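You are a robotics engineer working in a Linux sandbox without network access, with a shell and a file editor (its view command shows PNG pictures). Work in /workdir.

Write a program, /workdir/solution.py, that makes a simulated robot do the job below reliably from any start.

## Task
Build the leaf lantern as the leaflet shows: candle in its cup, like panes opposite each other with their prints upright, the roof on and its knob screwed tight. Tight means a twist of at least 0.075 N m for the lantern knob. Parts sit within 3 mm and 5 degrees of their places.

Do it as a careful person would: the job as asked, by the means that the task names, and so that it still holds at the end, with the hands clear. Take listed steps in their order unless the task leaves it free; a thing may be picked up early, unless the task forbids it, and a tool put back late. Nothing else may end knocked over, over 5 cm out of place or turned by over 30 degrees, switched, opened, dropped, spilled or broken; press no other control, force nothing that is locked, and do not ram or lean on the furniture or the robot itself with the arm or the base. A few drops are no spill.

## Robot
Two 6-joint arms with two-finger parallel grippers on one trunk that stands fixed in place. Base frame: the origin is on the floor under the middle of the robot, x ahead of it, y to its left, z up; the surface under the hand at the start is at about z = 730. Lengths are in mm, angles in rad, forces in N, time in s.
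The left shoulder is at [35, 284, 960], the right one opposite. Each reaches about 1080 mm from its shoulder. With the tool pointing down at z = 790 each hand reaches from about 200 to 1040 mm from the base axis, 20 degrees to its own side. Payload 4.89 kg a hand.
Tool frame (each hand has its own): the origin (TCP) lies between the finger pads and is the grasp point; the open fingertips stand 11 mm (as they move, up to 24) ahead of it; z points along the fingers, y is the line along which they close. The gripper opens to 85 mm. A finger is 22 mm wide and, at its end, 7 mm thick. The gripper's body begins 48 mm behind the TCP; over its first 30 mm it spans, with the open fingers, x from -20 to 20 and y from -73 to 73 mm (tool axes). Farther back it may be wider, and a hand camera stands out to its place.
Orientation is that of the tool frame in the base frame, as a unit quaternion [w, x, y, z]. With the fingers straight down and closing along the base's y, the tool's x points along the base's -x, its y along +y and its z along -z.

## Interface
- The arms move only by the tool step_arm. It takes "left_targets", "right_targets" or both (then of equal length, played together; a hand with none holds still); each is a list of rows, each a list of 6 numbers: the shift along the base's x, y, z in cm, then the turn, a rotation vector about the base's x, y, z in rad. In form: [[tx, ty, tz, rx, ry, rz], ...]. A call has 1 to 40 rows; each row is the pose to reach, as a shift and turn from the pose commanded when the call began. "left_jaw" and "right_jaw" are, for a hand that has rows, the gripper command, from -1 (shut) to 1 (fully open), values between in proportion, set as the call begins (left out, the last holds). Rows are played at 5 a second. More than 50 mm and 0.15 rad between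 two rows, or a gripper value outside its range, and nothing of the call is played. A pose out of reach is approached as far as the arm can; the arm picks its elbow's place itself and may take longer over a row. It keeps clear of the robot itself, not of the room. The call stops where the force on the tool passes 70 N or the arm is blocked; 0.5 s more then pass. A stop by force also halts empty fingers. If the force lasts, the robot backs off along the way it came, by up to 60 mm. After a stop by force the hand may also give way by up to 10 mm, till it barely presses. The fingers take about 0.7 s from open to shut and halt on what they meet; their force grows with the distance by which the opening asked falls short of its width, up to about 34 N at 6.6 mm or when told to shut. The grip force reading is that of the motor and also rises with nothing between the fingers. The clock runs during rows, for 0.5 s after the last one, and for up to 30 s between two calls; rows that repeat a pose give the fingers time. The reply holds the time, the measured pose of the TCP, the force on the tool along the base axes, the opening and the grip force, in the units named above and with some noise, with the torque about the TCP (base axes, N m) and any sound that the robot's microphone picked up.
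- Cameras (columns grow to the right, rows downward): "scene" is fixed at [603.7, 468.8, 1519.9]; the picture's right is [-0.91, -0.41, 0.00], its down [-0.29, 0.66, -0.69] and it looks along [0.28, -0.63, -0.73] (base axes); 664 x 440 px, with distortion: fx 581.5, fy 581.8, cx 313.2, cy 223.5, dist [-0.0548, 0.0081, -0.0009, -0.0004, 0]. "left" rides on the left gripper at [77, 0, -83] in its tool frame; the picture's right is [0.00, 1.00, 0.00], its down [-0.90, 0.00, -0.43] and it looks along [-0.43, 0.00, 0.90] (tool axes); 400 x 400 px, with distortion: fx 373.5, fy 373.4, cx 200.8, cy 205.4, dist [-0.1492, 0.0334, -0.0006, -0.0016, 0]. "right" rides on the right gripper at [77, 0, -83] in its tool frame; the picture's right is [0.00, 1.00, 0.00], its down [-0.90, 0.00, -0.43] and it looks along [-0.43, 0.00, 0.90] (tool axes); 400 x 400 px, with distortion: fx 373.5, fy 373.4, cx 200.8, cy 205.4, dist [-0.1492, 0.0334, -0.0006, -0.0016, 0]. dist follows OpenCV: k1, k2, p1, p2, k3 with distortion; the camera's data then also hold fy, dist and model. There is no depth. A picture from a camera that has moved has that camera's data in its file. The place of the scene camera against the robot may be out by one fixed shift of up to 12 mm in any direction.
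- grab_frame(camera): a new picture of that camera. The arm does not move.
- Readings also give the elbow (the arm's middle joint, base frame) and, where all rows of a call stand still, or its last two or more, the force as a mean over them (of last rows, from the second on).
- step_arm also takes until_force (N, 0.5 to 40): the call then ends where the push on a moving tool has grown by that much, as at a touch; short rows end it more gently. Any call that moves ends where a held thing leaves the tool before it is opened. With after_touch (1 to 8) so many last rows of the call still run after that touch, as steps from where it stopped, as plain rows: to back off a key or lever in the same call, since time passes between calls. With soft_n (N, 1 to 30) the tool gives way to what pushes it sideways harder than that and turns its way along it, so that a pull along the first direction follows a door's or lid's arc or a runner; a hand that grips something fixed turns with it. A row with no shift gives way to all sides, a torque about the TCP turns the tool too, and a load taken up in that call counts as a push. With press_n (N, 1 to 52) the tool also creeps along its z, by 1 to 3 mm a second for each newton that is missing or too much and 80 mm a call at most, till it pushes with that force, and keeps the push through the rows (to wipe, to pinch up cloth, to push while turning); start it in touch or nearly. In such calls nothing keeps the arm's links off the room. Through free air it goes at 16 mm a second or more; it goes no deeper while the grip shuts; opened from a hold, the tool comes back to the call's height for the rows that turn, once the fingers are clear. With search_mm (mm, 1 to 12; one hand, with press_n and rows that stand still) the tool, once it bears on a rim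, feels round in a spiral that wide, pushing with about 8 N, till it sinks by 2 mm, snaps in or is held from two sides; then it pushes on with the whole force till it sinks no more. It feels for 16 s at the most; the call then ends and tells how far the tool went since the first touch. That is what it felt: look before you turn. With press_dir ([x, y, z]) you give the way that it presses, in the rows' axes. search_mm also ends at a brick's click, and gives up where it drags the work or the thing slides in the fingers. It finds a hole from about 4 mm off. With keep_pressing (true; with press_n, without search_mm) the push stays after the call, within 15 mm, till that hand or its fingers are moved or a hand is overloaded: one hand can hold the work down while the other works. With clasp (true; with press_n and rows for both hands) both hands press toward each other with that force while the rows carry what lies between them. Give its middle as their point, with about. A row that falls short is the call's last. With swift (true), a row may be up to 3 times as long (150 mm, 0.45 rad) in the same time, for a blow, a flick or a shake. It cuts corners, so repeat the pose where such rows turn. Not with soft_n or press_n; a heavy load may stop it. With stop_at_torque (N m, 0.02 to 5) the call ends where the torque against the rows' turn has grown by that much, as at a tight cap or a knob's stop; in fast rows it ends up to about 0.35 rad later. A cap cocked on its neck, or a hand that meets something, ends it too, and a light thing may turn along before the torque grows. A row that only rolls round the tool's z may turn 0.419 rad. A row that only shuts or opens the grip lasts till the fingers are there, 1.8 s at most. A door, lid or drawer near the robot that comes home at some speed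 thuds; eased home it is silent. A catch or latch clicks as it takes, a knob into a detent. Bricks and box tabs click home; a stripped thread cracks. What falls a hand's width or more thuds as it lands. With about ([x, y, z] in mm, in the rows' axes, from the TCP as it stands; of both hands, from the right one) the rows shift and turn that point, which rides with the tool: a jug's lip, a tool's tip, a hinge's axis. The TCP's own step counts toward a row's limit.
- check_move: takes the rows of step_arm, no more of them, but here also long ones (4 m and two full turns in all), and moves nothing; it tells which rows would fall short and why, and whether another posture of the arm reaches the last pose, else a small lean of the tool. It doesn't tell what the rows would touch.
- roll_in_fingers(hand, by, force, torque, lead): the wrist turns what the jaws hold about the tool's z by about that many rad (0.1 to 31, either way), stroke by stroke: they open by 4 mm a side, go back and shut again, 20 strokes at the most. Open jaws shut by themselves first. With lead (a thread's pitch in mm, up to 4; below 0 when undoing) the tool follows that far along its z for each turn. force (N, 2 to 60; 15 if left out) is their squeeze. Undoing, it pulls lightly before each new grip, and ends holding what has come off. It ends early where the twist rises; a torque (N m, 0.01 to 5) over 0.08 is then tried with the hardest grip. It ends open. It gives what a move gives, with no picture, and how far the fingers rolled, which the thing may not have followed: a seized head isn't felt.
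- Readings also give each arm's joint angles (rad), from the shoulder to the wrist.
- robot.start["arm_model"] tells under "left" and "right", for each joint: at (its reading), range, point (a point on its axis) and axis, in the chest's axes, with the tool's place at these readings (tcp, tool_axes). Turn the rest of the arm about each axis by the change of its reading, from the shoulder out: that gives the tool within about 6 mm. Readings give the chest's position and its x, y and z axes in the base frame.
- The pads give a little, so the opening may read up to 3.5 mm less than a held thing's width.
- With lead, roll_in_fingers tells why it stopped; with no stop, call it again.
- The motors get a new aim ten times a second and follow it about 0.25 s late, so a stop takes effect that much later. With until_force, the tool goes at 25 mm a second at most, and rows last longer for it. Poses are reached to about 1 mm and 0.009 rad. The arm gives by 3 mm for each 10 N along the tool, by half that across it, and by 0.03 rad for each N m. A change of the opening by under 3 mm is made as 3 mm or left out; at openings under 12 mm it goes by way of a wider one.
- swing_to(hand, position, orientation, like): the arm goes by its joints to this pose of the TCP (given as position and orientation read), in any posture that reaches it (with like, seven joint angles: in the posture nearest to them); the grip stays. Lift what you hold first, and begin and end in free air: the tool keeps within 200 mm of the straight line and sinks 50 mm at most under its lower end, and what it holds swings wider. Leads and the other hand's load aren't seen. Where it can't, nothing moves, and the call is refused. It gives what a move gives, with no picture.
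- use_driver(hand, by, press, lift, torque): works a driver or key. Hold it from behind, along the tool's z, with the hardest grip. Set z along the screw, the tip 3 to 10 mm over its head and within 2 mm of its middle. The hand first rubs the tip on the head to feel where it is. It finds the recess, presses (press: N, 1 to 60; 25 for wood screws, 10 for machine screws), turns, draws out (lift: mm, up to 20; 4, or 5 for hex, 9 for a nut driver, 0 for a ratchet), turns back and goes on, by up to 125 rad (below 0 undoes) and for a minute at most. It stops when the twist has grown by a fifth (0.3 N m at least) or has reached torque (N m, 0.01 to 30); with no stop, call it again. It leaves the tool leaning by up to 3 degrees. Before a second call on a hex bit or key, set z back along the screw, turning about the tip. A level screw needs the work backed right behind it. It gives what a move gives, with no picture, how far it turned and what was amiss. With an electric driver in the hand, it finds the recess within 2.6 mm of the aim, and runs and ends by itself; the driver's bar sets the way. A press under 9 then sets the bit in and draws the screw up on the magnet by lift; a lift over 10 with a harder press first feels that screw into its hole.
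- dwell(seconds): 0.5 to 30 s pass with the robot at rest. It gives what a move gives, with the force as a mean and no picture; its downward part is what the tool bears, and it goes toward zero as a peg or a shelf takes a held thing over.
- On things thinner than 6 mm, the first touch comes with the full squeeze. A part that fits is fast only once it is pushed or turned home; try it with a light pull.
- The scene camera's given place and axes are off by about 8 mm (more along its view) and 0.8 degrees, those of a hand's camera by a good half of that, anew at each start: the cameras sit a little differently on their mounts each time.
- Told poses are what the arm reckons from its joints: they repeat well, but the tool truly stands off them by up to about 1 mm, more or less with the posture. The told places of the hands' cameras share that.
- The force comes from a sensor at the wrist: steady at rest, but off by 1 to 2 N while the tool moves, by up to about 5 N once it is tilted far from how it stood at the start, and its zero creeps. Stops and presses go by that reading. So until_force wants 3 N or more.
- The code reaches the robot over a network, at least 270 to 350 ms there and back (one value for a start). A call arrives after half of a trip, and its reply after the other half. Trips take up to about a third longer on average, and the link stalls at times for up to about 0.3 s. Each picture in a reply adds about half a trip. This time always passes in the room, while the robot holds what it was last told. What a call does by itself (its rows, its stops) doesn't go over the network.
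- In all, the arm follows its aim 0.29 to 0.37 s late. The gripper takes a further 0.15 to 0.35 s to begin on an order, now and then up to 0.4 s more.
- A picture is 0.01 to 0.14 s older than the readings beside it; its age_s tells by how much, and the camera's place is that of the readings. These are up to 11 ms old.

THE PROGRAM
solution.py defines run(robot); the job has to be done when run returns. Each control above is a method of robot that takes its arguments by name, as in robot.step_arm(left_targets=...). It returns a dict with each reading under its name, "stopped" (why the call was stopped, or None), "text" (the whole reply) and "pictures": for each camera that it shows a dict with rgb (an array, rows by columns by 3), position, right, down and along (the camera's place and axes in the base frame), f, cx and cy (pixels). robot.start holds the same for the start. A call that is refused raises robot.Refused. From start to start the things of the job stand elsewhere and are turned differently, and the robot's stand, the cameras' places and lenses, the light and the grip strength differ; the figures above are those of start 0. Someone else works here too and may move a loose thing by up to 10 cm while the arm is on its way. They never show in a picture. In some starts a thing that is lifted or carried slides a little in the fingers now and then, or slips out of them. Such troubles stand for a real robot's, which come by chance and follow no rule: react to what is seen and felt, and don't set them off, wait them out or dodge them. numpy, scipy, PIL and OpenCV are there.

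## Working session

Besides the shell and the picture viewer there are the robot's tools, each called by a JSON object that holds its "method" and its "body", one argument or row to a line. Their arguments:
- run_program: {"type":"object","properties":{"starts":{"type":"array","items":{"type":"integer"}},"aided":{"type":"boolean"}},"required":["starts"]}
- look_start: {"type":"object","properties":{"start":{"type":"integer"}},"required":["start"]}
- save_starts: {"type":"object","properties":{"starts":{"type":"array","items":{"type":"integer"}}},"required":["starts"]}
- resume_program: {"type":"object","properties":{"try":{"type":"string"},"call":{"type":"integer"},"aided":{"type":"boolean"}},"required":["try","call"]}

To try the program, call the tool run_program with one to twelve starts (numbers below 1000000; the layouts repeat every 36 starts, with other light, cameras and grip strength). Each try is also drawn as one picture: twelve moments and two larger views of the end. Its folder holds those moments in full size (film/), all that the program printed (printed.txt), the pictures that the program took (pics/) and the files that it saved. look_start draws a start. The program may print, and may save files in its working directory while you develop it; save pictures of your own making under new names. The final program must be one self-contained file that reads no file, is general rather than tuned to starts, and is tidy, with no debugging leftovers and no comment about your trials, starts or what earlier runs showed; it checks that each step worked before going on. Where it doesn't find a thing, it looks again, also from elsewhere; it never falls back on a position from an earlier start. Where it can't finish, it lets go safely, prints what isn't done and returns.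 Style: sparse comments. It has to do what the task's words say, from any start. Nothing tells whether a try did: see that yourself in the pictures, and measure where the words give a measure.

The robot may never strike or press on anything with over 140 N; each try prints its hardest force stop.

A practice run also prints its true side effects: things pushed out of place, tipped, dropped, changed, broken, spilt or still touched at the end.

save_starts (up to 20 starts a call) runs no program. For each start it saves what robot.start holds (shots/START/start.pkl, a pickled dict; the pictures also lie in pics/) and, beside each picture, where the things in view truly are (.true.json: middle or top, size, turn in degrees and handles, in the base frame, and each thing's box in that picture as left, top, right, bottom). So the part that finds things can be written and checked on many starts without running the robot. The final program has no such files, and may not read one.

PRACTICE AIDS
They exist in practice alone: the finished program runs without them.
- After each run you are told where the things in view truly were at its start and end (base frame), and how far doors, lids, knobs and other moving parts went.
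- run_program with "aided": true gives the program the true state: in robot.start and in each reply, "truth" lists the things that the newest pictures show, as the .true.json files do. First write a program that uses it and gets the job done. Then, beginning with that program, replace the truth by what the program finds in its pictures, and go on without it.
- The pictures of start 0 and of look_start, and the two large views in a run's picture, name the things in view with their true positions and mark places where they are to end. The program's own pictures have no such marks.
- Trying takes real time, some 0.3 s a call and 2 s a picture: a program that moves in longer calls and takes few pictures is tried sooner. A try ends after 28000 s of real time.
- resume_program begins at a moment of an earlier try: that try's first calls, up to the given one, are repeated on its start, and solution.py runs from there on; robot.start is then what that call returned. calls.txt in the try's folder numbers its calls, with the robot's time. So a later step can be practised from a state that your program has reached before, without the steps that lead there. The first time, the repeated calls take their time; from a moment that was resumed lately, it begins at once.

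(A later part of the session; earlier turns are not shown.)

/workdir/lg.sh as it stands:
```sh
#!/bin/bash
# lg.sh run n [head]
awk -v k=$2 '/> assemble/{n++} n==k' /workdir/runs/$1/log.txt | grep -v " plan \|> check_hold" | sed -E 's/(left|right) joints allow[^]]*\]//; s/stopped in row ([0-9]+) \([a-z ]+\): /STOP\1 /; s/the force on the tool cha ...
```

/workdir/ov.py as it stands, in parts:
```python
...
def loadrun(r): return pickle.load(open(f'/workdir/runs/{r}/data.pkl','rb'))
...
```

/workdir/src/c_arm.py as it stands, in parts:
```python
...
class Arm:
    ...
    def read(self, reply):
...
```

```bash
cd /workdir && cat src/c_arm.py
```

```text
# ---------------------------------------------------------------- arms

CAMERA_AT = vec(77, 0, -83)
CAMERA_AXES = rot_y(-25.5) @ rot_z(90)


def shell(radius, count=10):
    angles = np.arange(count) * 2 * np.pi / count
    return np.c_[radius * np.cos(angles), radius * np.sin(angles), np.zeros(count)]


BOWL = np.concatenate([shell(np.sin(a), n) - np.cos(a) * UP for a, n in ((0, 1), (0.5, 6), (1.0, 10), (1.5, 12))])
HAND_POINTS = np.concatenate([
    lattice((-20, 0, 20), np.arange(-66, 67, 12), (-62, -80)),
    lattice((-18, 0, 18), np.arange(-36, 37, 12), [-48]),
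    lattice((-53, -40), (-17, 0, 17), (-80, -100, -120)),
    lattice((58, 72, 86, 100), (-15, 0, 15), (-77, -97, -117)),
    lattice((30, 45), (-6, 6), [-100]),
    *(shell(radius, 16) - depth * UP for radius, depth in ((38, 90), (40, 115), (40, 140), (45, 165), (45, 190)))])


class Arm:
    def __init__(self, robot, name):
        self.robot, self.name = robot, name
        model = robot.start["arm_model"][name]
        point = np.array(model["point"]) + robot.start["chest position"]
        side = np.array(model["axis"][1])
        self.shoulder, self.offset = point[0], (point[6] - point[0]) @ side
        self.upper, self.fore = (norm(np.cross(point[b] - point[a], side)) for a, b in ((1, 3), (3, 4)))
        tcp = np.array(model["tcp"]) + robot.start["chest position"]
        self.hand_length, self.wrist_length = (abs((tcp - point[5]) @ model["axis"][k]) for k in (6, 5))
        self.mount, self.bias, self.skew = np.zeros(6), np.zeros(3), np.zeros(6)
        self.pose, self.load, self.hold = np.zeros(5), None, None
        self.read(robot.start)
        self.rebase()

    def read(self, reply):
        self.reply = reply
        w, x, y, z = reply[self.name + "_orientation"]
        self.pos = reply[self.name + "_position"] + self.skew[:3] + self.bias
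        self.axes = turn(self.skew[3:]) @ Rotation.from_quat([x, y, z, w]).as_matrix()
        self.force = np.array(reply.get(self.name + "_mean force", reply[self.name + "_contact_force"]), float)
        self.width = reply[self.name + "_grip_width"]
        yaw = self.pose[3] + wrap(heading(self.axes[:, 1]) - 90.0 - self.pose[3])
        self.pose = np.r_[self.pos, yaw, np.degrees(np.arctan2(-self.axes[2, 0], -self.axes[2, 2]))]
        if self.load:
            self.load.pos, self.load.axes = self.pos + self.axes @ self.hold[0], self.axes @ self.hold[1]

    def rebase(self):
        self.aim = self.pose.copy()
        self.origin = self.pos.copy(), self.axes.copy()

    def take(self, part):
        """Notes how the part now sits in the hand."""
        self.load, self.hold = part, ((part.pos - self.pos) @ self.axes, self.axes.T @ part.axes)

    def look(self):
        """Takes a picture, and keeps the tool's readings in step with the camera's."""
        view = View(self.robot.grab_frame(camera=self.name)["pictures"][self.name], self.mount, self.bias)
        axes = view.told_axes @ CAMERA_AXES.T
        hand = Part("hand", view.told - axes @ CAMERA_AT, axes, finger_solids(self.width))
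        self.skew += 0.5 * np.r_[hand.pos - self.pos, Rotation.from_matrix(axes @ self.axes.T).as_rotvec()]
        self.read(self.reply)
        view.blinds = [hand]
        return view

    def links(self, pose):
        """The reach to spare in mm, the arm's heading, and the places of its three wrist joints."""
        along = tool_axes(pose)[:, 2]
        wrist = pose[:3] - along * self.hand_length
        out = (wrist - self.shoulder)[:2]
        angle = heading(out) - np.degrees(np.arcsin(np.clip(self.offset / norm(out), -1, 1)))
        side = rot_z(angle)[:, 1]
        link = np.cross(along, side)
        inner = wrist - link / norm(link) * self.wrist_length
        joints = np.array([wrist, inner, inner - side * self.offset])
        return self.upper + self.fore - norm(joints[2] - self.shoulder), angle, joints

    def slack(self, pose):
        spare, angle, _ = self.links(pose)
        return spare if abs(pose[3] - angle) < 160 else -100.0

    def body(self, pose, width, load=()):
        """Points on the hand, the wrist and the load (given in the tool's frame) at this pose."""
        tip, half = fingertip(width), width / 2
        steps = ((0, 0), (7, 0), (13, 6), (0, 14), (13, 14), (0, 28), (15, 28), (21, 38), (31, 48))
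        fingers = [(x, side * (half + out), tip - back) for out, back in steps for x in (-11, 0, 11) for side in (-1, 1)]
        points = np.concatenate([fingers, HAND_POINTS, np.reshape(load, (-1, 3))])
        joints = self.links(pose)[2]
        joints = np.concatenate([joints, (joints[1:] + joints[:-1]) / 2])
        return np.concatenate([pose[:3] + points @ tool_axes(pose).T, (joints[:, None] + 62 * BOWL).reshape(-1, 3)])

    def play(self, poses, jaw=None, **options):
        """Runs through the poses; tells why it stopped early, if it did."""
        for chunk in np.array_split(poses, -(-len(poses) // 40)):
            pos, axes = self.origin
            rows = [np.r_[(q[:3] - pos) / 10, Rotation.from_matrix(tool_axes(q) @ axes.T).as_rotvec()].tolist()
                    for q in chunk]
            call = {self.name + "_targets": rows, **options}
            if jaw is not None:
                call[self.name + "_jaw"] = float(np.clip(jaw / 42.5 - 1, -1, 1))
            reply = self.robot.step_arm(**call)
            self.read(reply)
            stop = reply["stopped"] or ("out of reach" if "out of reach" in reply["text"] else None)
            if stop:
                self.rebase()
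                return stop
            self.aim, self.origin = chunk[-1].copy(), (chunk[-1, :3].copy(), tool_axes(chunk[-1]))
        return None

    def follow(self, legs, jaw=None, settle=2, **options):
        """Moves the aim along (poses, mm per row) legs, with a short halt between them."""
        poses, last = [], self.aim
        for leg, step in legs:
            path = np.vstack([last, leg])
            gaps = np.diff(path, axis=0)
            cost = np.maximum(np.linalg.norm(gaps[:, :3], axis=1) / step, np.linalg.norm(gaps[:, 3:], axis=1) / 7)
            cost = np.r_[0, np.cumsum(cost + 1e-6)]
            marks = np.linspace(0, cost[-1], int(np.ceil(cost[-1])) + 1)[1:]
            last = path[-1]
            poses += [*np.transpose([np.interp(marks, cost, column) for column in path.T])] + [last] * (step > 10)
        return self.play(np.array(poses + [last] * settle), jaw, **options)

    def travel(self, legs, **options):
        """Like follow, but from where the tool is measured to be; for free air only."""
        self.rebase()
        return self.follow(legs, **options)

    def grip(self, width):
        return self.play(np.array([self.aim] * 4), width)

    def viewpoint(self, target, distance, yaw, tilt=0.0):
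        """A pose within reach from which the camera has the target a little above the picture's middle."""
        for lean in np.arange(tilt, 46, 3):
            pose = vec(0, 0, 0, yaw, lean)
            pose[:3] = target - tool_axes(pose) @ (CAMERA_AT + rot_y(-19.5)[:, 2] * distance)
            if self.slack(pose) > 15:
                break
        return pose


# ---------------------------------------------------------------- keeping clear

class Terrain:
    """The heights of the things on the table, seen from above."""
    CORNER, SIZE = vec(300, -800), (1000, 1600)

    def __init__(self, parts, floor):
        self.heights, self.grown = np.full(self.SIZE, floor, np.float32), {}
        bodies = [part.world(solid.corners) for part in parts for solid in part.solids]
        for corners in sorted(bodies, key=lambda c: c[:, 2].max()):
            if corners[:, 2].max() > floor:
                outline = cv2.convexHull(np.int32(np.round(corners[:, :2] - self.CORNER))[:, ::-1].copy())
                cv2.fillConvexPoly(self.heights, outline, float(corners[:, 2].max()))

    def lack(self, points, margin):
        """How much higher the points must be to clear all that lies within the margin of them."""
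        if margin not in self.grown:
            disc = cv2.getStructuringElement(cv2.MORPH_ELLIPSE, (2 * margin + 1, 2 * margin + 1))
            self.grown[margin] = cv2.dilate(self.heights, disc)
        cells = np.clip(np.round(points[:, :2] - self.CORNER), 0, np.subtract(self.SIZE, 1)).astype(int)
        return float((self.grown[margin][cells[:, 0], cells[:, 1]] - points[:, 2]).max())

    def room(self, points):
        """The sideways room that the points have on their way straight down, up to 12 mm."""
        return next((margin for margin in (12, 8, 5, 3, 1) if self.lack(points, margin) < -1.5), 0)

    def route(self, arm, start, goal, width, load=()):
        """The lowest way from above one pose to above another that clears everything."""
        count = int(max(norm(goal[:2] - start[:2]) / 12, norm(goal[3:] - start[3:]) / 4, 1)) + 2
        path = np.linspace(start, goal, count)
        need = np.array([q[2] + self.lack(arm.body(q, width, load), 10) + 12 for q in path])
        need = maximum_filter(need, 3)
        need[[0, -1]] = np.maximum(need[[0, -1]], path[[0, -1], 2])
        need = (need - 18 * abs(np.arange(count)[:, None] - np.arange(count))).max(1)
        path[:, 2] = np.minimum(np.maximum.accumulate(need), np.maximum.accumulate(need[::-1])[::-1])
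        return path


def bulk(part, hold):
    """Points that fill the box round a held part, in the tool's frame."""
    corners = np.concatenate([solid.corners for solid in part.solids])
    spans = [np.linspace(a, b, int((b - a) / 14) + 2) for a, b in zip(corners.min(0), corners.max(0))]
    points = lattice(*spans)
    return hold[0] + points[part.distance(part.world(points)) < 10] @ hold[1].T


def pose_for(hold, foot, yaw):
    """The pose at which a held part stands upright with its foot and heading as given."""
    pose = vec(0, 0, 0, 0, np.degrees(np.arctan2(-hold[1][0, 2], -hold[1][2, 2])))
    pose[3] = yaw - heading(tool_axes(pose) @ hold[1][:, 0])
    pose[:3] = foot - tool_axes(pose) @ hold[0]
    return pose
```

```bash
cd /workdir && cat src/d_job.py
```

```text
# ---------------------------------------------------------------- the job

KIT = {"base": 1, "roof": 1, "cup": 1, "candle": 1, "knob": 1, "post": 4, "pane": 4}
# Height of the grasp over the foot, width there, and the openings for taking and for letting go.
GRIPS = {"cup": (13, 47, 62, 58), "candle": (37, 40, 56, 52), "post": (91, 18, 34, 30), "pane": (73, 3, 24, 16),
         "roof": (45, 30, 50, 44), "knob": (18, 24.3, 42, 38)}
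# Height of the seat over the base's foot, and the depth to which the part sinks in on its way there.
SEATS = {"cup": (26, 6), "candle": (33, 13), "post": (8, 18), "pane": (26, 92), "roof": (110, 8), "knob": (168, 4)}
SOCKET = 48.0
THREAD = 6.0
SURVEY_SPOTS = [(700, 215), (660, 60), (740, 380), (560, 240), (820, 150)]


class Builder:
    def __init__(self, robot):
        self.robot = robot
        self.arms = {name: Arm(robot, name) for name in HANDS}
        self.level = TABLE + BOARD
        self.scene, self.placed, self.base = [], [], None

    # ------------------------------------------------------------ getting about

    def terrain(self, without=None, floor=0.0):
        return Terrain([part for part in self.scene if part is not without], self.level + floor)

    def parking(self, arm):
        return vec(520, HANDS[arm.name] * 430, 1050, 0, 0)

    def go(self, arm, goal, jaw=None):
        """Brings a hand to a pose over the top of everything; the other hand makes way first."""
        for other in self.arms.values():
            if other is not arm and norm(other.pos - self.parking(other)[:3]) > 30:
                self.move(other, self.parking(other))
        self.move(arm, goal, jaw)

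    def move(self, arm, goal, jaw=None):
        terrain, width = self.terrain(floor=55), max(arm.width, jaw or 0)
        path = terrain.route(arm, arm.pose, goal, width)
        for pose in path[1:-1]:
            while arm.slack(pose) < 8 and pose[4] < 45:
                pose[4] += 2
                pose[2] += max(terrain.lack(arm.body(pose, width), 10) + 12, 0)
        legs = [(path[0], 25)] * bool(path[0, 2] > arm.pos[2] + 2) + [(path, 40)]
        stop = arm.travel(legs + [(goal, 20)] * bool(path[-1, 2] > goal[2] + 2), jaw=jaw)
        if stop and norm(arm.pos - goal[:3]) > 10:
            raise Trouble(f"the {arm.name} hand was held up on its way")

    def view_from(self, arm, pose, jaw=None):
        """Takes a picture from this pose, or from as far over it as the things there ask."""
        lack = self.terrain(floor=55).lack(arm.body(pose, max(arm.width, jaw or 0)), 10) + 12
        self.go(arm, raised(pose, max(lack, 0)), jaw)
        return arm.look()

    # ------------------------------------------------------------ finding things

    def candidates(self, kind, views, count):
        """Standing parts of this kind that the pictures show, best first."""
        period, found = SYMMETRY[kind], []
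        yaws = np.arange(0, period, 4 if kind == "pane" else 7.5) if kind in ("base", "roof", "pane") else [0]
        for view in views:
            for score, part in sweep(view, Part(kind, self.level * UP), self.level + vec(*SECTIONS[kind]), yaws, 12):
                if score > 0.3 and view.on_board(part.pos):
                    found.append((score, part, view))
        found, kept = sorted(found, key=lambda item: -item[0]), []
        for score, part, view in found:
            if len(kept) < count and not any(self.overlap(part, other) for other in kept + self.scene):
                span, swing = {"post": (16, 45), "knob": (8, 0)}.get(kind, (8, 5 * bool(period)))
                if fit(part, [view], self.scene, vec(span, span, 0, 0, 0, swing), vec(20, 20, 0, 0, 0, swing)) > 0.5:
                    kept.append(part)
                    part.looks = [view]
        return kept

    @staticmethod
    def overlap(part, other):
        core = part.world([(0, 0, z) for z in SECTIONS[part.kind]])
        return "rack" not in other.kind and other.distance(core).min() < (8 if part.kind == other.kind else 0)

    def survey(self, arm, x, y):
        return self.view_from(arm, vec(x, y, self.level + 400, 0, 0 if x < 780 else 8), 85)

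    def find_base(self):
        self.scene = [Part("unknown", (800, 0, TABLE), solids=[box(500, 800, 0, 125, keep=nothing)])]
        views = []
        for (x, y), (name, side) in itertools.product(SURVEY_SPOTS, HANDS.items()):
            views.append(self.survey(self.arms[name], x, side * y))
            unknown, self.scene = self.scene, []
            found = [part for part in self.candidates("base", views[-1:], 1) if views[-1].shows(
                part.world(part.solids[0].corners), border=-10).all()]
            self.scene = unknown
            if found:
                self.base = found[0]
                return
        raise Trouble("the base was not found")

    def calibrate(self):
        """Measures how each hand's camera sits, and gives both hands the same idea of the room."""
        for index, (name, side) in enumerate(HANDS.items()):
            arm = self.arms[name]
            for _ in range(3):
                top = self.base.world((0, 0, 26))
                views = [self.view_from(arm, arm.viewpoint(top, distance, side * yaw, tilt), 85) for distance, yaw, tilt
                         in ((330, 0, 0), (235, 70, 0), (235, -20, -15), (235, -105, 0), (270, -20, 24))]
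                seen = Part("base", self.base.pos, self.base.axes)
                if calibrate(seen, views, []) > 0.6:
                    break
                arm.mount[:] = 0
                self.find_base()
            else:
                raise Trouble(f"the {name} camera could not be measured")
            if index == 0:
                self.base, self.level = seen, seen.pos[2]
            elif norm(self.base.pos - seen.pos) < 5:
                arm.bias += self.base.pos - seen.pos
                arm.read(arm.reply)
            else:
                self.base.pos[:2], self.base.axes = seen.pos[:2], seen.axes
        self.base.axes = rot_z(wrap(self.base.yaw, 90))

    def parts(self, kind):
        return [part for part in self.scene if part.kind == kind]

    def find_kit(self):
        spots = [(name, self.base.pos[0] - 30, self.base.pos[1] + HANDS[name] * 170) for name in reversed(HANDS)]
        spots += [(name, x, side * y) for (x, y), (name, side) in itertools.product(SURVEY_SPOTS, HANDS.items())]
        unknown, views = self.scene, []
        for name, x, y in spots:
            self.scene = unknown
            views.append(self.survey(self.arms[name], x, y))
            if len(views) < 2:
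                continue
            self.scene = [self.base]
            for kind, count in list(KIT.items())[1:]:
                self.scene += self.candidates(kind, views, count)
            missing = [kind for kind, count in KIT.items() if len(self.parts(kind)) < count]
            if not missing:
                break
        else:
            raise Trouble("not found: " + ", ".join(missing))
        self.scene += [Part(part.kind + " rack", part.pos, part.axes) for part in self.parts("post") + self.parts("pane")]
        panes = sorted(self.parts("pane"), key=lambda pane: self.redness(pane, views))
        return panes[:2], panes[2:]

    def redness(self, pane, views):
        points = pane.world(lattice(np.arange(-28, 29, 2), [0], np.arange(30, 80, 2)))
        total, weight = 0.0, 1e-6
        for view in views:
            seen = points[view.shows(points, [part for part in self.scene if part is not pane])]
            facing = abs(pane.local(view.eye)[1]) / norm(view.eye - pane.pos)
            total += facing ** 2 * view.plan(view.tones[..., 0].copy(), seen).sum()
            weight += facing ** 2 * len(seen)
        return total / weight

    def find_again(self, part):
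        """Looks for a part that is not where it was, from several places if need be."""
        near = part.pos.copy()
        self.scene.remove(part)
        nearest = min(self.arms.values(), key=lambda arm: norm(arm.shoulder - near))
        spots = [(nearest.name, min(near[0] + dx, 820), near[1] + dy) for dx, dy in ((-90, 0), (-40, 70), (-120, -70))]
        spots += [(name, x, side * y) for (name, side), (x, y) in itertools.product(HANDS.items(), SURVEY_SPOTS)]
        found = []
        for name, x, y in spots:
            found = found or self.candidates(part.kind, [self.survey(self.arms[name], x, y)], 1)
        self.scene.append(part)
        if not found:
            raise Trouble(f"the {part.kind} was not found again")
        part.pos, part.axes = found[0].pos, found[0].axes

    def refine(self, part, views, span, lean=0.0):
        """Measures a standing part anew; leaves it as it was unless the pictures bear the result out."""
        before = part.pos, part.axes
        swing = {"knob": 15}.get(part.kind, span / 2 * bool(SYMMETRY[part.kind]))
        pivot = part.world((0, 0, SECTIONS[part.kind][-1]))
        share = fit(part, views, self.scene, vec(span, span, 0, 0, 0, swing), vec(9, 9, 0, lean, lean, swing), pivot=pivot)
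        if share < 0.62:
            part.pos, part.axes = before
        return share >= 0.62

    # ------------------------------------------------------------ planning a grasp

    def grasp_pose(self, part, yaw, tilt):
        height, width = GRIPS[part.kind][:2]
        pose = vec(0, 0, 0, yaw, tilt)
        pose[:3] = part.world((0, 0, height)) - tool_axes(pose)[:, 2] * (fingertip(width) - 8)
        return pose

    def place_poses(self, arm, kind, hold, foot, yaw, terrain):
        """The poses that seat a part held this way, each with its merit."""
        period = SYMMETRY[kind] if kind in ("post", "pane", "roof") else 15
        for choice in np.arange(-360, 361, period):
            pose = pose_for(hold, foot, yaw + choice)
            if abs(pose[3]) <= 150 and arm.slack(raised(pose, SEATS[kind][1] + 15)) > 8:
                room = terrain.room(arm.body(pose, GRIPS[kind][3]))
                if room >= 1:
                    yield min(room, 8) - abs(pose[3] - arm.links(pose)[1]) / 60, pose

    def plan(self, part, foot, yaw, arms):
        """Chooses the hand, the grasp and the pose to set the part down in."""
        kind, terrain, options = part.kind, self.terrain(part), []
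        period = SYMMETRY[kind] or 15
        first = wrap(part.yaw + 15 * (kind == "knob"), period)
        for arm, turned, tilt in itertools.product(arms, first + np.arange(-180, 181, period), range(0, 36, 4)):
            grasp = self.grasp_pose(part, turned, tilt)
            slack = arm.slack(raised(grasp, 50))
            if abs(turned) <= 135 and slack > 8:
                room = terrain.room(arm.body(grasp, GRIPS[kind][2]))
                merit = room + min(slack, 40) / 10 - tilt / 4 - abs(turned - arm.links(grasp)[1]) / 30
                options += [(merit + (norm(arm.pos - self.parking(arm)[:3]) > 30), arm, grasp)] * (room >= 3)
        high = self.terrain(part, 45)
        for _, arm, grasp in sorted(options, key=lambda option: -option[0])[:40]:
            axes = tool_axes(grasp)
            hold = (part.pos - grasp[:3]) @ axes, axes.T @ part.axes
            places = self.place_poses(arm, kind, hold, foot, yaw, terrain)
            for _, place in sorted(places, key=lambda item: abs(item[1][3] - grasp[3]) / 45 - item[0])[:2]:
                path = high.route(arm, grasp, place, GRIPS[kind][1], bulk(part, hold))
                if min(map(arm.slack, path)) > 6:
                    return arm, grasp, place
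        raise Trouble(f"no hand can get at the {kind}")

    # ------------------------------------------------------------ taking and placing

    def pick(self, part, foot, yaw):
        """Grips the part; gives the hand and the pose planned for setting it down, or None if it missed."""
        kind, (height, width, opening, _) = part.kind, GRIPS[part.kind]
        arm, grasp, place = self.plan(part, foot, yaw, self.arms.values())
        lean, views = 1.5 * (kind in ("post", "pane")), []
        if kind == "pane":
            aside = grasp[3] + 45 * np.sign(arm.links(grasp)[1] - grasp[3])
            views.append(self.view_from(arm, arm.viewpoint(part.world((0, 0, 70)), 190, aside, grasp[4]), opening))
            if not self.refine(part, views, 8, lean):
                return None
            arm, grasp, place = self.plan(part, foot, yaw, [arm])
        views.append(self.view_from(arm, raised(grasp, 50), opening))
        if not self.refine(part, views, 2 if kind == "pane" else 12, lean):
            return None
        arm, better, place = self.plan(part, foot, yaw, [arm])
        if norm(better[3:] - grasp[3:]) > 20:
            self.go(arm, raised(better, 50))
        grasp = better
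        stop = arm.travel([(np.r_[grasp[:2], arm.pos[2], grasp[3:]], 15), (grasp, 5)], until_force=8)
        views = views[:-1] + [arm.look()]
        if stop or not self.refine(part, views, 2, lean):
            arm.follow([(raised(arm.aim, 40), 10)])
            return None
        grasp = self.grasp_pose(part, *grasp[3:])
        if norm(grasp[:3] - arm.pos) > 0.7:
            arm.travel([(grasp, 3)])
        arm.grip(0)
        if not width - 3.5 < arm.width < width + 2.5 or arm.width < 1:
            arm.grip(opening)
            arm.follow([(raised(arm.aim, 40), 10)])
            return None
        self.centre_in_hand(arm, part)
        return arm, place

    def centre_in_hand(self, arm, part):
        """The pads square the part up and centre it; a picture then tells just how it sits."""
        arm.take(part)
        at, axes = arm.hold
        grasp = at + axes[:, 2] * GRIPS[part.kind][0]
        up = axes[:, 2] * [1, 0, 1] / norm(axes[::2, 2])
        side = np.cross(up, (0, 1, 0))
        spin = heading((axes[:, 0] @ side, axes[1, 0] * np.cross(up, side)[1]))
        square = {"cup": spin, "candle": spin, "knob": 30 * np.floor(spin / 30) + 15}.get(part.kind, 90 * round(spin / 90))
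        axes = np.c_[side, np.cross(up, side), up] @ rot_z(square)
        arm.hold = grasp * [1, 0, 1] - up * GRIPS[part.kind][0], axes
        view = arm.look()
        before = arm.hold
        if self.fit_held(arm, view, vec(1.5, 1, 0, 0, 0, 0), vec(0.7, 0.4, 0, 0, 0.2, 0.2), True) > 0.5:
            arm.take(part)
        before = arm.hold
        self.fit_held(arm, view, np.zeros(6), vec(2, 0.5, 2, 0.3, 2, 0.3))
        arm.take(part)
        arm.seen_hold, arm.hold = arm.hold, before
        arm.read(arm.reply)

    def fit_held(self, arm, view, spans, sigma, level=False):
        part = arm.load
        frame = rot_z(arm.pose[3]) if level else arm.axes
        return fit(part, [view], self.scene, spans, sigma, frame, part.world((0, 0, GRIPS[part.kind][0])))

    def check_hold(self, arm, view):
        """Notes any slide of the part in the fingers since it was gripped."""
        part, known = arm.load, arm.hold
        arm.hold = arm.seen_hold
        arm.read(arm.reply)
        marks = part.solids[0].corners
        before = part.world(marks)
        share = self.fit_held(arm, view, vec(7, 0.8, 7, 0, 6, 0), vec(4, 0.5, 4, 0.3, 4, 0.3))
        slid = np.linalg.norm(part.world(marks) - before, axis=1).max()
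        if share > 0.6 and slid > 1.2:
            arm.take(part)
            change = arm.hold[1] @ arm.seen_hold[1].T
            known = arm.hold[0] + change @ (known[0] - arm.seen_hold[0]), change @ known[1]
            arm.seen_hold = arm.hold
        arm.hold = known
        arm.read(arm.reply)
        return share, slid

    def holding(self, arm):
        return arm.width > max(GRIPS[arm.load.kind][1] - 4.5, 1.0)

    def carry(self, arm, goal):
        part = arm.load
        path = self.terrain(part, 45).route(arm, arm.pose, goal, arm.width, bulk(part, arm.hold))
        clear = np.r_[path[0, :2], min(arm.pos[2] + 24, path[0, 2]), path[0, 3:]]
        stop = arm.follow([(clear, 8), (path[0], 20), (path, 25), (goal, 12)])
        if stop and self.holding(arm) and norm(arm.pos - goal[:3]) > 10:
            raise Trouble(f"the {part.kind} was held up on its way")
        return self.holding(arm)

    def insert(self, arm, foot, yaw):
        """Lowers the held part into its seat, trying a little to each side where it bears on a rim."""
        kind = arm.load.kind
        depth = SEATS[kind][1]
        ring = [(1, 0), (-1, 0), (0, 1), (0, -1), (0.7, 0.7), (-0.7, -0.7), (0.7, -0.7), (-0.7, 0.7)]
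        if kind == "pane":
            ring = [(1, 0), (-1, 0), (1.5, 0.8), (-1.5, -0.8)]
        for dx, dy in [(0, 0)] + [(r * x, r * y) for r in (0.8, 1.7, 2.7) for x, y in ring]:
            seat = pose_for(arm.hold, foot + rot_z(arm.pose[3]) @ (dx, dy, 0), yaw)
            seat[3] = arm.pose[3] + wrap(seat[3] - arm.pose[3])
            arm.travel([(raised(seat, depth + 4), 4)])
            if norm(arm.load.pos[:2] - foot[:2] - (rot_z(arm.pose[3]) @ (dx, dy, 0))[:2]) > 0.35:
                arm.travel([(raised(seat, depth + 4), 4)])
            legs = [(raised(seat, depth - 7), 1.2), (raised(seat, 5), 5)] if depth > 15 else []
            arm.rebase()
            arm.follow(legs + [(raised(seat, -3.5), 1.2)], until_force=4)
            if not self.holding(arm):
                return False
            if arm.pos[2] - seat[2] < min(depth / 2, 3):
                return True
            arm.follow([(np.r_[arm.aim[:2], seat[2] + depth + 4, arm.aim[3:]], 5)], settle=1)
            self.check_hold(arm, arm.look())
        raise Trouble(f"the {kind} does not go in")

    def let_go(self, arm):
        part, arm.load = arm.load, None
        arm.grip(GRIPS[part.kind][3])
        arm.follow([(raised(arm.aim, 55), 10)])

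    def assemble(self, part, where):
        """Takes the part to its place; where() gives the foot and the heading for it."""
        for _ in range(6):
            picked = self.pick(part, *where())
            if not picked:
                self.find_again(part)
                continue
            arm, place = picked
            foot, yaw = where()
            yaw = place[3] + wrap(yaw + round(wrap(arm.load.yaw - arm.pose[3] + place[3] - yaw) / 90) * 90 - place[3]) \
                if part.kind in ("post", "pane", "roof") else place[3] + arm.load.yaw - arm.pose[3]
            hover = raised(pose_for(arm.hold, foot, yaw), SEATS[part.kind][1] + 12)
            hover[3] = place[3] + wrap(hover[3] - place[3])
            if self.carry(arm, hover):
                view = arm.look()
                self.check_hold(arm, view)
                if self.insert(arm, foot, yaw):
                    self.let_go(arm)
                    part.pos, part.axes = foot.copy(), rot_z(yaw)
                    self.placed.append(part)
                    self.refine(part, [arm.look()], 3, 1.5 * (part.kind in ("post", "pane")))
                    return arm
            arm.load = None
            part.pos[2] = self.level
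            part.axes = rot_z(part.yaw)
            self.find_again(part)
        raise Trouble(f"the {part.kind} could not be placed")

    def spot(self, kind, x=0.0, y=0.0, turned=0.0):
        return lambda: (self.base.world((x, y, SEATS[kind][0])), self.base.yaw + turned)

    def tighten(self, arm, knob):
        rolled = 0.0
        for _ in range(8):
            axis = self.base.world((0, 0, SEATS["knob"][0] - min(rolled / (2 * np.pi), THREAD)))
            grasp = np.r_[axis + UP * (GRIPS["knob"][0] + fingertip(24.3) - 8), 0, 0]
            arm.travel([(np.r_[grasp[:2], arm.pos[2], grasp[3:]], 15), (grasp, 5)], jaw=42, until_force=8)
            arm.travel([(grasp, 5)])
            reply = self.robot.roll_in_fingers(hand=arm.name, by=10.0, lead=1.0, torque=0.12)
            arm.read(reply)
            arm.rebase()
            rolled += 10
            if "rose to the torque" in reply["text"]:
                arm.follow([(raised(arm.aim, 50), 10)])
                return
        raise Trouble("the knob did not come tight")

    def build(self):
        self.find_base()
        self.calibrate()
        ferns, berries = self.find_kit()
        for kind in ("cup", "candle"):
            self.assemble(self.parts(kind)[0], self.spot(kind))
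        posts = sorted(self.parts("post"), key=lambda post: post.pos[0])
        for post, (x, y) in zip(posts, ((1, 1), (1, -1), (-1, 1), (-1, -1))):
            self.assemble(post, self.spot("post", x * (SOCKET + 0.2), y * (SOCKET + 0.2)))
        for pane, (x, y) in zip(ferns + berries, ((1, 0), (-1, 0), (0, -1), (0, 1))):
            self.assemble(pane, self.spot("pane", x * SOCKET, y * SOCKET, 90 * abs(x)))
        self.assemble(self.parts("roof")[0], self.spot("roof"))
        knob = self.parts("knob")[0]
        self.tighten(self.assemble(knob, self.spot("knob")), knob)
        for arm in self.arms.values():
            self.move(arm, self.parking(arm))


def run(robot):
    builder = Builder(robot)
    try:
        builder.build()
    except (Trouble, robot.Refused) as trouble:
        print("Not finished:", trouble)
```

```bash
cd /workdir && cat src/z_log.py ov.py dev.py src/dev_arm.py
```

```text
# ---- development logging
import pickle as _pickle, traceback as _tb, re as _re
_LOG = open('log.txt', 'w', buffering=1); _N = [0]; _VIEWS = []
def _r(v, n=1): return np.round(np.asarray(v, float), n).tolist()
def _log(*a): print(*a, file=_LOG)
class _Robot:
    def __init__(s, r): s._r = r; s.start = r.start; s.Refused = r.Refused
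    def __getattr__(s, name):
        def call(**k):
            o = getattr(s._r, name)(**k); _N[0] += 1
            if name == 'grab_frame':
                _log(f'  #{_N[0]} pic', k['camera'])
                s.truth = o.get('truth'); return o
            h = 'left' if 'left_targets' in k or k.get('hand') == 'left' else 'right'
            extra = {a: (round(b, 2) if isinstance(b, float) else b) for a, b in k.items() if 'targets' not in a}
            odd = [l for l in o['text'].splitlines() if 'joints allow' not in l and not _re.match(r'\s*(t|left_|right_|chest)\w*[ :]', l) and l.strip()]
            _log(f"  #{_N[0]} t{o['t']:.0f} {h[0]} n{len(k.get(h + '_targets', []))}", extra or '', _r(o[h + '_position']), 'F', _r(o.get(h + '_mean force', o[h + '_contact_force'])), 'T', _r(o[h + '_torque'], 3), 'w', o[h + '_grip_width'], ' | '.join(odd)[:400])
            return o
        return call
_fit = fit
def fit(part, views, scene, spans, sigma, *a, **k):
    p, ax = part.pos.copy(), part.axes.copy()
    q = _fit(part, views, scene, spans, sigma, *a, **k)
    _log('    fit', part.kind, 'v', [v.n for v in views], 'share %.2f' % q, 'pos', _r(part.pos, 2), 'moved', _r(part.pos - p, 2), 'rot', _r(np.degrees(Rotation.from_matrix(part.axes @ ax.T).as_rotvec()), 2), 'yaw %.1f' % part.yaw, 'lean', _r(np.degrees(part.axes[:2, 2])))
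    _FITS.append(dict(views=[v.n for v in views], kind=part.kind, before=(p, ax), after=(part.pos.copy(), part.axes.copy()), share=q, spans=spans, sigma=sigma, a=a, k=k, scene=[(s.kind, s.pos.copy(), s.axes.copy()) for s in scene if s is not part and s.kind in SHAPES]))
    return q
_FITS = []
_look = Arm.look
def _look2(s):
    v = _look(s); v.n = _N[0]; b = v.blinds[0]
    _VIEWS.append((v, dict(n=v.n, hand=s.name, width=s.width, tool=(b.pos, b.axes), truth=getattr(s.robot, 'truth', None), load=s.load and s.load.kind)))
    return v
Arm.look = _look2
def _show(x):
    if isinstance(x, Part): return f'{x.kind}@{_r(x.pos)}'
    if isinstance(x, Arm): return x.name
    if isinstance(x, (np.ndarray, float)): return _r(x, 2)
    if isinstance(x, (tuple, list)): return [_show(y) for y in x]
    return x if isinstance(x, (str, int, type(None))) else '.'
def _trace(name):
    f = getattr(Builder, name)
    def g(s, *a, **k):
        _log('>', name, _show(a))
        o = f(s, *a, **k)
        _log('<', name, _show(o))
        return o
    setattr(Builder, name, g)
for _n in 'find_base calibrate find_kit find_again plan pick check_hold carry insert assemble tighten verify recover'.split():
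    if hasattr(Builder, _n): _trace(_n)
_run = run
def run(robot):
    try: _run(_Robot(robot))
    except Exception:
        _log(_tb.format_exc()); print(_tb.format_exc()[-600:])
    finally:
        _pickle.dump(dict(fits=_FITS, views={d['n']: dict(d, rgb=v.rgb.astype(np.uint8), told=v.told, told_axes=v.told_axes, focal=v.focal, middle=v.middle, dist=v.dist, mount=v.mount.copy()) for v, d in _VIEWS}), open('data.pkl', 'wb'))
exec(open('/workdir/dev.py').read())
def loadrun(r): return pickle.load(open(f'/workdir/runs/{r}/data.pkl','rb'))
def getview(D,n):
    d=D['views'][n]; v=View.__new__(View); v.rgb=d['rgb'].astype(np.float32)
    for k in ('told','told_axes','focal','middle','dist','mount'): setattr(v,k,d[k])
    v.size=vec(400,400); v.blinds=[Part('hand',*d['tool'],finger_solids(d['width']))]; v.n=n; v.truth=d['truth']; return v
def fitsof(D,n): return [f for f in D['fits'] if n in f['views'][-1:]]
def scene_of(f): return [Part(k,p,a) for k,p,a in f['scene']]
if __name__=='__main__':
    D=loadrun(sys.argv[1]); ims=[]
    for a in sys.argv[3:]:
        n=int(a); v=getview(D,n); F=fitsof(D,n); sc=float(sys.argv[2])
        im=draw(v,[Part(f['kind'],*f['after']) for f in F[-1:]],scene_of(F[-1]) if F else [],sc,None,True)
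        cv2.putText(im,a,(5,20),0,.7,(255,255,0),2); ims.append(im)
    show(ims,'/workdir/v/a.png',min(len(ims),int(1900/400/sc)))
import pickle,sys,glob,time
for f in sorted(glob.glob('/workdir/src/[a-y]_*.py')): exec(compile(open(f).read(),f,'exec'))
from geo import show
np.set_printoptions(precision=2,suppress=True,linewidth=200)
S=[1,2,3,4,8,9,11,13,16,21,27,33]
def data(s): return pickle.load(open(f'/workdir/runs/012_start{s}/data.pkl','rb'))
MA=rot_y(-25.5)@rot_z(90)
def mk(p,mount):
    v=View(p['pic'],mount,np.zeros(3))
    ax=v.told_axes@MA.T; v.tool=Part('hand',v.told-ax@vec(77,0,-83),ax,finger_solids(p['width'])); v.blinds=[v.tool]
    return v
def draw(v,parts,scene=(),sc=2,crop=None,found=False):
    im=cv2.resize(v.rgb.astype(np.uint8),None,fx=sc,fy=sc,interpolation=cv2.INTER_CUBIC)
    allp=[]
    for p in parts:
        pts,f,n,w=v.trace(p,scene,2.5); px=v.project(p.world(pts)); allp.append(px)
        for a,b,ww in zip(px,f,w):
            c=(255,0,0) if ww>0.3 else (0,0,255)
            cv2.circle(im,tuple((((a+.5)*sc-.5)*16).round().astype(int)),int(16*.7),c,-1,cv2.LINE_AA,4)
            if found and ww>0.05: cv2.circle(im,tuple((((b+.5)*sc-.5)*16).round().astype(int)),int(16*.6),(0,255,0),-1,cv2.LINE_AA,4)
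    if crop:
        a=np.concatenate(allp); c=(((a.min(0)+a.max(0))/2 if len(a) else v.middle)*sc).astype(int)
        im=cv2.copyMakeBorder(im,crop,crop,crop,crop,0)[c[1]:c[1]+2*crop,c[0]:c[0]+2*crop]
    return im
def kit(B):
    K={'base':Part('base',B),'cup':Part('cup',B+[135,78,0]),'candle':Part('candle',B+[135,0,0]),'knob':Part('knob',B+[135,-68,0]),'roof':Part('roof',B+[110,-315,0])}
    for i,(x,y) in enumerate(itertools.product((10,70),(-135,-195))): K['post%d'%i]=Part('post',B+[x,y,0])
    for i,x in enumerate((-4,48,104,160)): K['pane%d'%i]=Part('pane',B+[x,185,0],rot_z(90))
    for k in list(K):
        if K[k].kind in ('post','pane'): K['r'+k]=Part(K[k].kind+' rack',K[k].pos,K[k].axes)
    return K


def run(robot):
    a = Arm(robot, 'left'); g = vec(742, 25, 950, -90, 0)
    a.travel([(g, 40)]); a.travel([(g, 40)])
    def rep(tag):
        e = a.pose - a.aim
        _log('E', tag, _r(a.aim - g, 2), 'err', _r(e[:3], 2), 'rot', _r(np.degrees(Rotation.from_matrix(a.axes @ tool_axes(a.aim).T).as_rotvec()), 2), 'foot', _r((a.pos + a.axes[:, 2] * 90 - a.aim[:3])[:2], 2))
    rep('start')
    for k in range(3): a.read(robot.dwell(seconds=1.0)); rep('dwell')
    for k in range(3): a.follow([(a.aim, 4)]); rep('same')
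    for d in [(0.5,0,0)]*4 + [(-0.5,0,0)]*4 + [(0,0.5,0)]*4 + [(0,-.5,0)]*4 + [(0,0,-4)]*4 + [(0,0,16)] + [(0,0,-4)]*4 + [(0,0,16)] + [(10,0,0),(-10,0,0),(-10,0,0),(10,0,0)]:
        a.follow([(a.aim + np.r_[d, 0, 0], 4)]); rep(str(d))
```

View /workdir/start0/pics/000_scene.png

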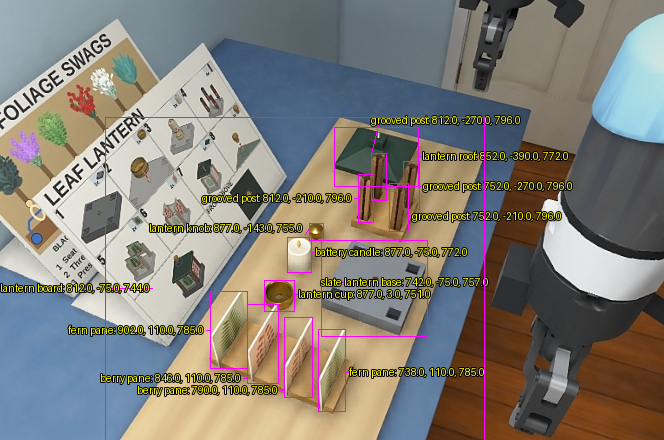

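```bash
cd /workdir && ls runs/014_start3 runs/014_start1 && ./lg.sh 014_start3 3 60 && echo ------- && ./lg.sh 014_start3 7 60
```

```text
runs/014_start1:
calls.txt
data.pkl
film
film.png
log.txt
pics
printed.txt
solution.py

runs/014_start3:
calls.txt
data.pkl
film
film.png
log.txt
pics
printed.txt
solution.py
> assemble ['post@[752.2, -110.2, 742.2]', '.']
> pick ['post@[752.2, -110.2, 742.2]', [790.76, 73.46, 750.22], -0.04]
  #61 t147 l n17  [518.7, 429.9, 1048.5] F [-0.2, -0.3, 0.6] T [0.07, 0.03, -0.01] w 52.1 
  #62 t151 r n15 {'right_jaw': -0.2} [752.3, -110.1, 899.5] F [0.3, -0.1, 0.3] T [0.06, -0.03, -0.02] w 34.6 
  #63 pic right
    fit post v [63] share 0.92 pos [752.72, -109.94, 742.23] moved [0.52, 0.23, 0.0] rot [-0.02, -0.4, -0.59] yaw 0.1 lean [-0.4, 0.0]
  #64 t156 r n15 {'until_force': 8} [752.4, -109.4, 849.4] F [0.2, -0.6, 0.5] T [0.13, 0.0, -0.01] w 34.6 
  #65 pic right
    fit post v [65] share 0.86 pos [752.22, -109.67, 742.22] moved [-0.49, 0.27, -0.0] rot [0.12, 0.18, -0.08] yaw 0.0 lean [-0.2, -0.1]
  #66 t159 r n4 {'right_jaw': -1.0} [752.2, -109.0, 848.5] F [0.1, -0.6, 0.7] T [0.08, 0.01, -0.01] w 17.9 
  #67 pic right
    fit post v [67] share 0.91 pos [752.31, -109.62, 742.1] moved [-0.07, -0.15, -0.0] rot [-0.0, 0.0, -0.03] yaw 0.1 lean [-0.2, 0.0]
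    fit post v [67] share 0.92 pos [751.74, -109.6, 742.37] moved [-0.57, 0.02, 0.27] rot [0.01, 0.14, -0.05] yaw 0.0 lean [-0.1, 0.0]
< pick ['right', [790.87, 73.49, 857.13, -0.04, -0.4]]
> carry ['right', [791.18, 73.61, 886.53, -0.01, -0.3]]
  #68 t164 r n22  [790.9, 74.7, 886.3] F [0.2, -0.3, 0.1] T [0.06, 0.0, 0.0] w 17.9 
< carry True
  #69 pic right
    fit post v [69] share 0.93 pos [791.47, 73.93, 780.07] moved [1.05, -0.07, -0.19] rot [-0.02, -0.41, -0.01] yaw 0.0 lean [-0.5, 0.0]
< check_hold [0.93, 1.09]
> insert ['right', [790.76, 73.46, 750.22], -0.04]
  #70 t167 r n4  [791.3, 73.6, 878.6] F [0.0, -0.4, 0.2] T [0.06, 0.03, 0.0] w 17.9 
  #71 t168 r n3  [791.0, 74.8, 878.8] F [0.3, -0.4, 0.2] T [0.08, -0.01, -0.01] w 17.9 
  #72 t173 r n22 {'until_force': 4} [791.1, 74.0, 856.8] F [0.2, -0.3, 1.1] T [0.04, -0.01, 0.01] w 17.9  | STOP20 force by as much as was asked; the commanded pose now lies on the row's lin
< insert True
  #73 t175 r n4 {'right_jaw': -0.29} [791.1, 73.8, 856.6] F [0.1, -0.6, 0.6] T [0.1, 0.02, 0.0] w 30.0 
  #74 t178 r n8  [791.1, 74.0, 911.4] F [-0.0, -0.5, 0.0] T [0.11, 0.03, -0.03] w 30.0 
  #75 pic right
    fit post v [75] share 0.84 pos [789.93, 73.79, 750.22] moved [-0.82, 0.33, 0.0] rot [0.17, 0.15, 0.04] yaw 0.0 lean [0.2, -0.2]
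< assemble right
-------
> assemble ['pane@[902.2, 211.1, 742.2]', '.']
> pick ['pane@[902.2, 211.1, 742.2]', [790.52, 25.26, 768.22], 89.96]
  #125 t281 r n16  [519.7, -429.4, 1049.6] F [-0.2, -0.5, 0.3] T [-0.01, 0.1, -0.02] w 30.0 
  #126 t285 l n17 {'left_jaw': -0.44} [912.6, 201.5, 906.9] F [0.2, -0.2, 0.9] T [-0.06, 0.04, 0.0] w 23.9 
  #127 pic left
    fit pane v [127] share 0.97 pos [902.37, 210.2, 742.22] moved [0.18, -0.93, 0.0] rot [0.05, 0.14, -2.56] yaw 90.2 lean [0.1, -0.1]
  #128 t289 l n10 {'left_jaw': -0.44} [902.1, 210.1, 879.8] F [0.2, -0.2, 0.2] T [0.04, 0.03, 0.0] w 23.9 
  #129 pic left
    fit pane v [127, 129] share 0.98 pos [902.55, 210.24, 742.22] moved [0.18, 0.04, -0.0] rot [0.07, -0.11, 0.07] yaw 90.3 lean [0.0, -0.1]
  #130 t294 l n15 {'until_force': 8} [901.6, 210.1, 829.4] F [-0.1, 0.6, 0.4] T [-0.13, -0.02, 0.01] w 23.9 
  #131 pic left
    fit pane v [127, 131] share 0.96 pos [902.47, 210.21, 742.22] moved [-0.08, -0.03, 0.0] rot [0.08, 0.08, -0.01] yaw 90.3 lean [0.1, -0.2]
  #132 t296 l n3  [902.7, 210.4, 829.4] F [0.2, 0.3, 0.5] T [-0.06, 0.03, 0.0] w 23.9 
  #133 t298 l n4 {'left_jaw': -1.0} [902.7, 210.4, 829.4] F [0.3, 0.2, 0.5] T [-0.05, 0.03, 0.01] w 2.7 
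  #134 pic left
    fit pane v [134] share 0.88 pos [902.63, 210.1, 742.19] moved [-0.16, -0.07, -0.0] rot [-0.01, -0.0, 0.16] yaw 90.4 lean [0.2, -0.2]
    fit pane v [134] share 0.89 pos [902.62, 210.22, 742.82] moved [-0.01, 0.11, 0.63] rot [-0.06, 0.07, 0.13] yaw 90.5 lean [0.3, -0.1]
< pick ['left', [790.56, 25.29, 857.07, -90.04, 0.12]]
> carry ['left', [790.69, 25.82, 960.72, -90.2, 0.09]]
  #135 t304 l n22  [791.0, 26.0, 959.0] F [0.5, 0.3, 0.4] T [-0.1, 0.12, 0.0] w 2.7 
< carry True
  #136 pic left
    fit pane v [136] share 0.91 pos [791.16, 25.95, 874.24] moved [0.13, 0.75, 1.81] rot [0.31, -0.12, 0.01] yaw 90.0 lean [0.0, 0.1]
< check_hold [0.91, 2.18]
> insert ['left', [790.52, 25.26, 768.22], -270.04]
  #137 t306 l n5  [790.3, 25.4, 949.7] F [0.0, 0.3, 0.4] T [-0.08, 0.0, 0.01] w 2.7 
  #138 t314 l n37 {'until_force': 4} [790.0, 25.2, 855.3] F [0.1, 0.3, 0.7] T [0.03, 0.01, 0.01] w 2.7  | STOP34 force by as much as was asked; the commanded pose now lies on the row's line,
< insert True
  #139 t316 l n4 {'left_jaw': -0.62} [790.0, 25.2, 855.4] F [-0.0, 0.2, 0.1] T [-0.03, -0.01, 0.0] w 16.0 
  #140 t318 l n8  [790.0, 25.0, 910.4] F [-0.1, 0.2, 0.1] T [-0.06, 0.01, -0.01] w 16.0 
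  #141 pic left
    fit pane v [141] share 1.00 pos [790.12, 25.28, 768.22] moved [-0.4, 0.02, 0.0] rot [0.02, -0.02, 0.52] yaw 90.5 lean [-0.0, -0.0]
< assemble left
```

```bash
cd /workdir && cat > /tmp/h1.py <<'E'
exec(open('/workdir/ov.py').read().split("if __name__")[0])
for r in ('014_start1','014_start3'):
    D=loadrun(r)
    print(r,[(n,d['load']) for n,d in D['views'].items() if d['load']])
D=loadrun('014_start1')
n=[n for n,d in D['views'].items() if d['load']=='post'][1]
print(D['views'][n]['truth'][:3] if isinstance(D['views'][n]['truth'],list) else D['views'][n]['truth'])
E
python3 /tmp/h1.py; grep -n "check_hold \[" runs/014_start1/log.txt | grep "<" | head -40
```

```text
014_start1 [(35, 'cup'), (37, 'cup'), (48, 'candle'), (50, 'candle'), (62, 'post'), (64, 'post'), (69, 'post'), (74, 'post'), (79, 'post'), (84, 'post'), (96, 'post'), (98, 'post'), (110, 'post'), (112, 'post'), (125, 'post'), (127, 'post'), (131, 'post'), (135, 'post'), (149, 'pane'), (151, 'pane'), (156, 'pane'), (161, 'pane'), (166, 'pane'), (170, 'pane'), (175, 'pane'), (180, 'pane'), (185, 'pane'), (190, 'pane'), (195, 'pane'), (199, 'pane'), (204, 'pane'), (209, 'pane'), (214, 'pane')]
014_start3 [(40, 'cup'), (42, 'cup'), (53, 'candle'), (55, 'candle'), (67, 'post'), (69, 'post'), (82, 'post'), (84, 'post'), (96, 'post'), (98, 'post'), (111, 'post'), (113, 'post'), (118, 'post'), (134, 'pane'), (136, 'pane'), (149, 'pane'), (151, 'pane'), (165, 'pane'), (177, 'pane'), (179, 'pane'), (184, 'pane'), (188, 'pane'), (193, 'pane'), (198, 'pane'), (203, 'pane'), (208, 'pane'), (213, 'pane'), (218, 'pane'), (223, 'pane'), (228, 'pane'), (233, 'pane'), (238, 'pane'), (243, 'pane')]
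[{'name': 'lantern cup', 'centre': [742.0, -75.0, 777.0], 'size': [47.0, 47.0, 20.0], 'yaw': -90.0, 'tilt': 0, 'foot_top_z': [767.0, 787.0]}, {'name': 'battery candle', 'centre': [742.0, -75.0, 805.0], 'size': [40.0, 40.0, 63.0], 'yaw': -90.0, 'tilt': 0, 'foot_top_z': [774.0, 837.0]}, {'name': 'grooved post', 'centre': [791.0, -26.0, 834.0], 'size': [18.0, 18.0, 110.0], 'yaw': -90.0, 'tilt': 0, 'foot_top_z': [779.0, 889.0]}]
82:< check_hold [0.94, 0.35]
115:< check_hold [1.0, 1.22]
149:< check_hold [0.81, 7.47]
158:< check_hold [0.82, 2.62]
166:< check_hold [0.81, 3.18]
174:< check_hold [0.9, 12.87]
182:< check_hold [0.91, 0.97]
215:< check_hold [0.94, 1.09]
249:< check_hold [0.97, 1.09]
284:< check_hold [0.81, 5.4]
292:< check_hold [0.84, 3.37]
299:< check_hold [0.94, 8.34]
337:< check_hold [0.99, 3.53]
346:< check_hold [1.0, 2.77]
354:< check_hold [0.93, 3.85]
362:< check_hold [0.95, 0.93]
369:< check_hold [0.92, 3.87]
377:< check_hold [0.99, 12.45]
385:< check_hold [1.0, 8.55]
393:< check_hold [1.0, 0.62]
401:< check_hold [1.0, 3.62]
409:< check_hold [1.0, 3.12]
416:< check_hold [0.92, 4.56]
424:< check_hold [0.91, 2.99]
432:< check_hold [1.0, 4.58]
440:< check_hold [1.0, 0.8]
```

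```bash
cd /workdir && python3 ov.py 014_start1 1.5 64 127 151 >/dev/null; ./lg.sh 014_start1 3 30 | tail -22
```

```text
  #61 t141 r n4 {'right_jaw': -1.0} [752.0, -210.9, 847.7] F [0.1, 0.6, 0.4] T [-0.16, 0.05, 0.01] w 18.0 
  #62 pic right
    fit post v [62] share 0.88 pos [751.49, -210.44, 740.56] moved [0.01, -0.26, -0.0] rot [0.0, 0.01, -0.0] yaw -0.1 lean [-0.1, -0.1]
    fit post v [62] share 0.93 pos [751.6, -210.3, 740.27] moved [0.11, 0.13, -0.29] rot [0.1, 0.08, 0.02] yaw -0.0 lean [-0.0, -0.2]
< pick ['right', [790.25, -26.79, 855.53, 0.19, -0.21]]
> carry ['right', [790.79, -26.64, 885.57, 0.19, 0.24]]
  #63 t147 r n22  [791.2, -26.7, 885.9] F [-0.0, 0.3, 0.0] T [-0.06, 0.05, 0.02] w 18.0 
< carry True
  #64 pic right
    fit post v [64] share 0.81 pos [784.11, -26.11, 781.22] moved [-6.86, -0.06, 2.59] rot [-0.07, 2.39, 0.03] yaw -0.0 lean [2.2, -0.1]
< check_hold [0.81, 7.47]
> insert ['right', [790.19, -26.9, 748.62], 0.19]
  #65 t149 r n5  [793.2, -27.7, 875.8] F [0.4, 0.2, 0.1] T [0.04, 0.08, 0.0] w 18.0 
  #66 t151 r n3  [793.3, -26.5, 874.3] F [0.4, 0.3, -0.1] T [-0.08, 0.04, 0.0] w 18.0 
  #67 t153 r n21 {'until_force': 4} [793.4, -27.3, 873.5] F [0.4, 0.5, 0.1] T [-0.05, 0.06, 0.01] w 18.0  | STOP5 force by as much as was asked; the commanded pose now lies on the row's line
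  #68 t154 r n2  [793.2, -27.2, 875.0] F [0.4, 0.7, -0.1] T [-0.1, 0.05, 0.0] w 18.0 
  #69 pic right
    fit post v [69] share 0.82 pos [787.45, -26.76, 770.99] moved [-2.42, -0.12, 0.89] rot [-0.08, 0.71, 0.01] yaw 0.5 lean [0.9, -0.0]
< check_hold [0.82, 2.62]
  #70 t156 r n3  [795.7, -26.9, 874.8] F [0.3, 0.3, -0.1] T [-0.06, 0.08, 0.0] w 18.0 
  #71 t158 r n3  [795.9, -27.0, 873.7] F [0.2, 0.6, -0.2] T [-0.14, 0.06, 0.0] w 18.0 
  #72 t160 r n21 {'until_force': 4} [795.3, -27.5, 873.7] F [0.7, 0.8, 0.6] T [-0.14, 0.07, 0.0] w 18.0  | STOP4 force by as much as was asked; the commanded pose now lies on the row's line,
```

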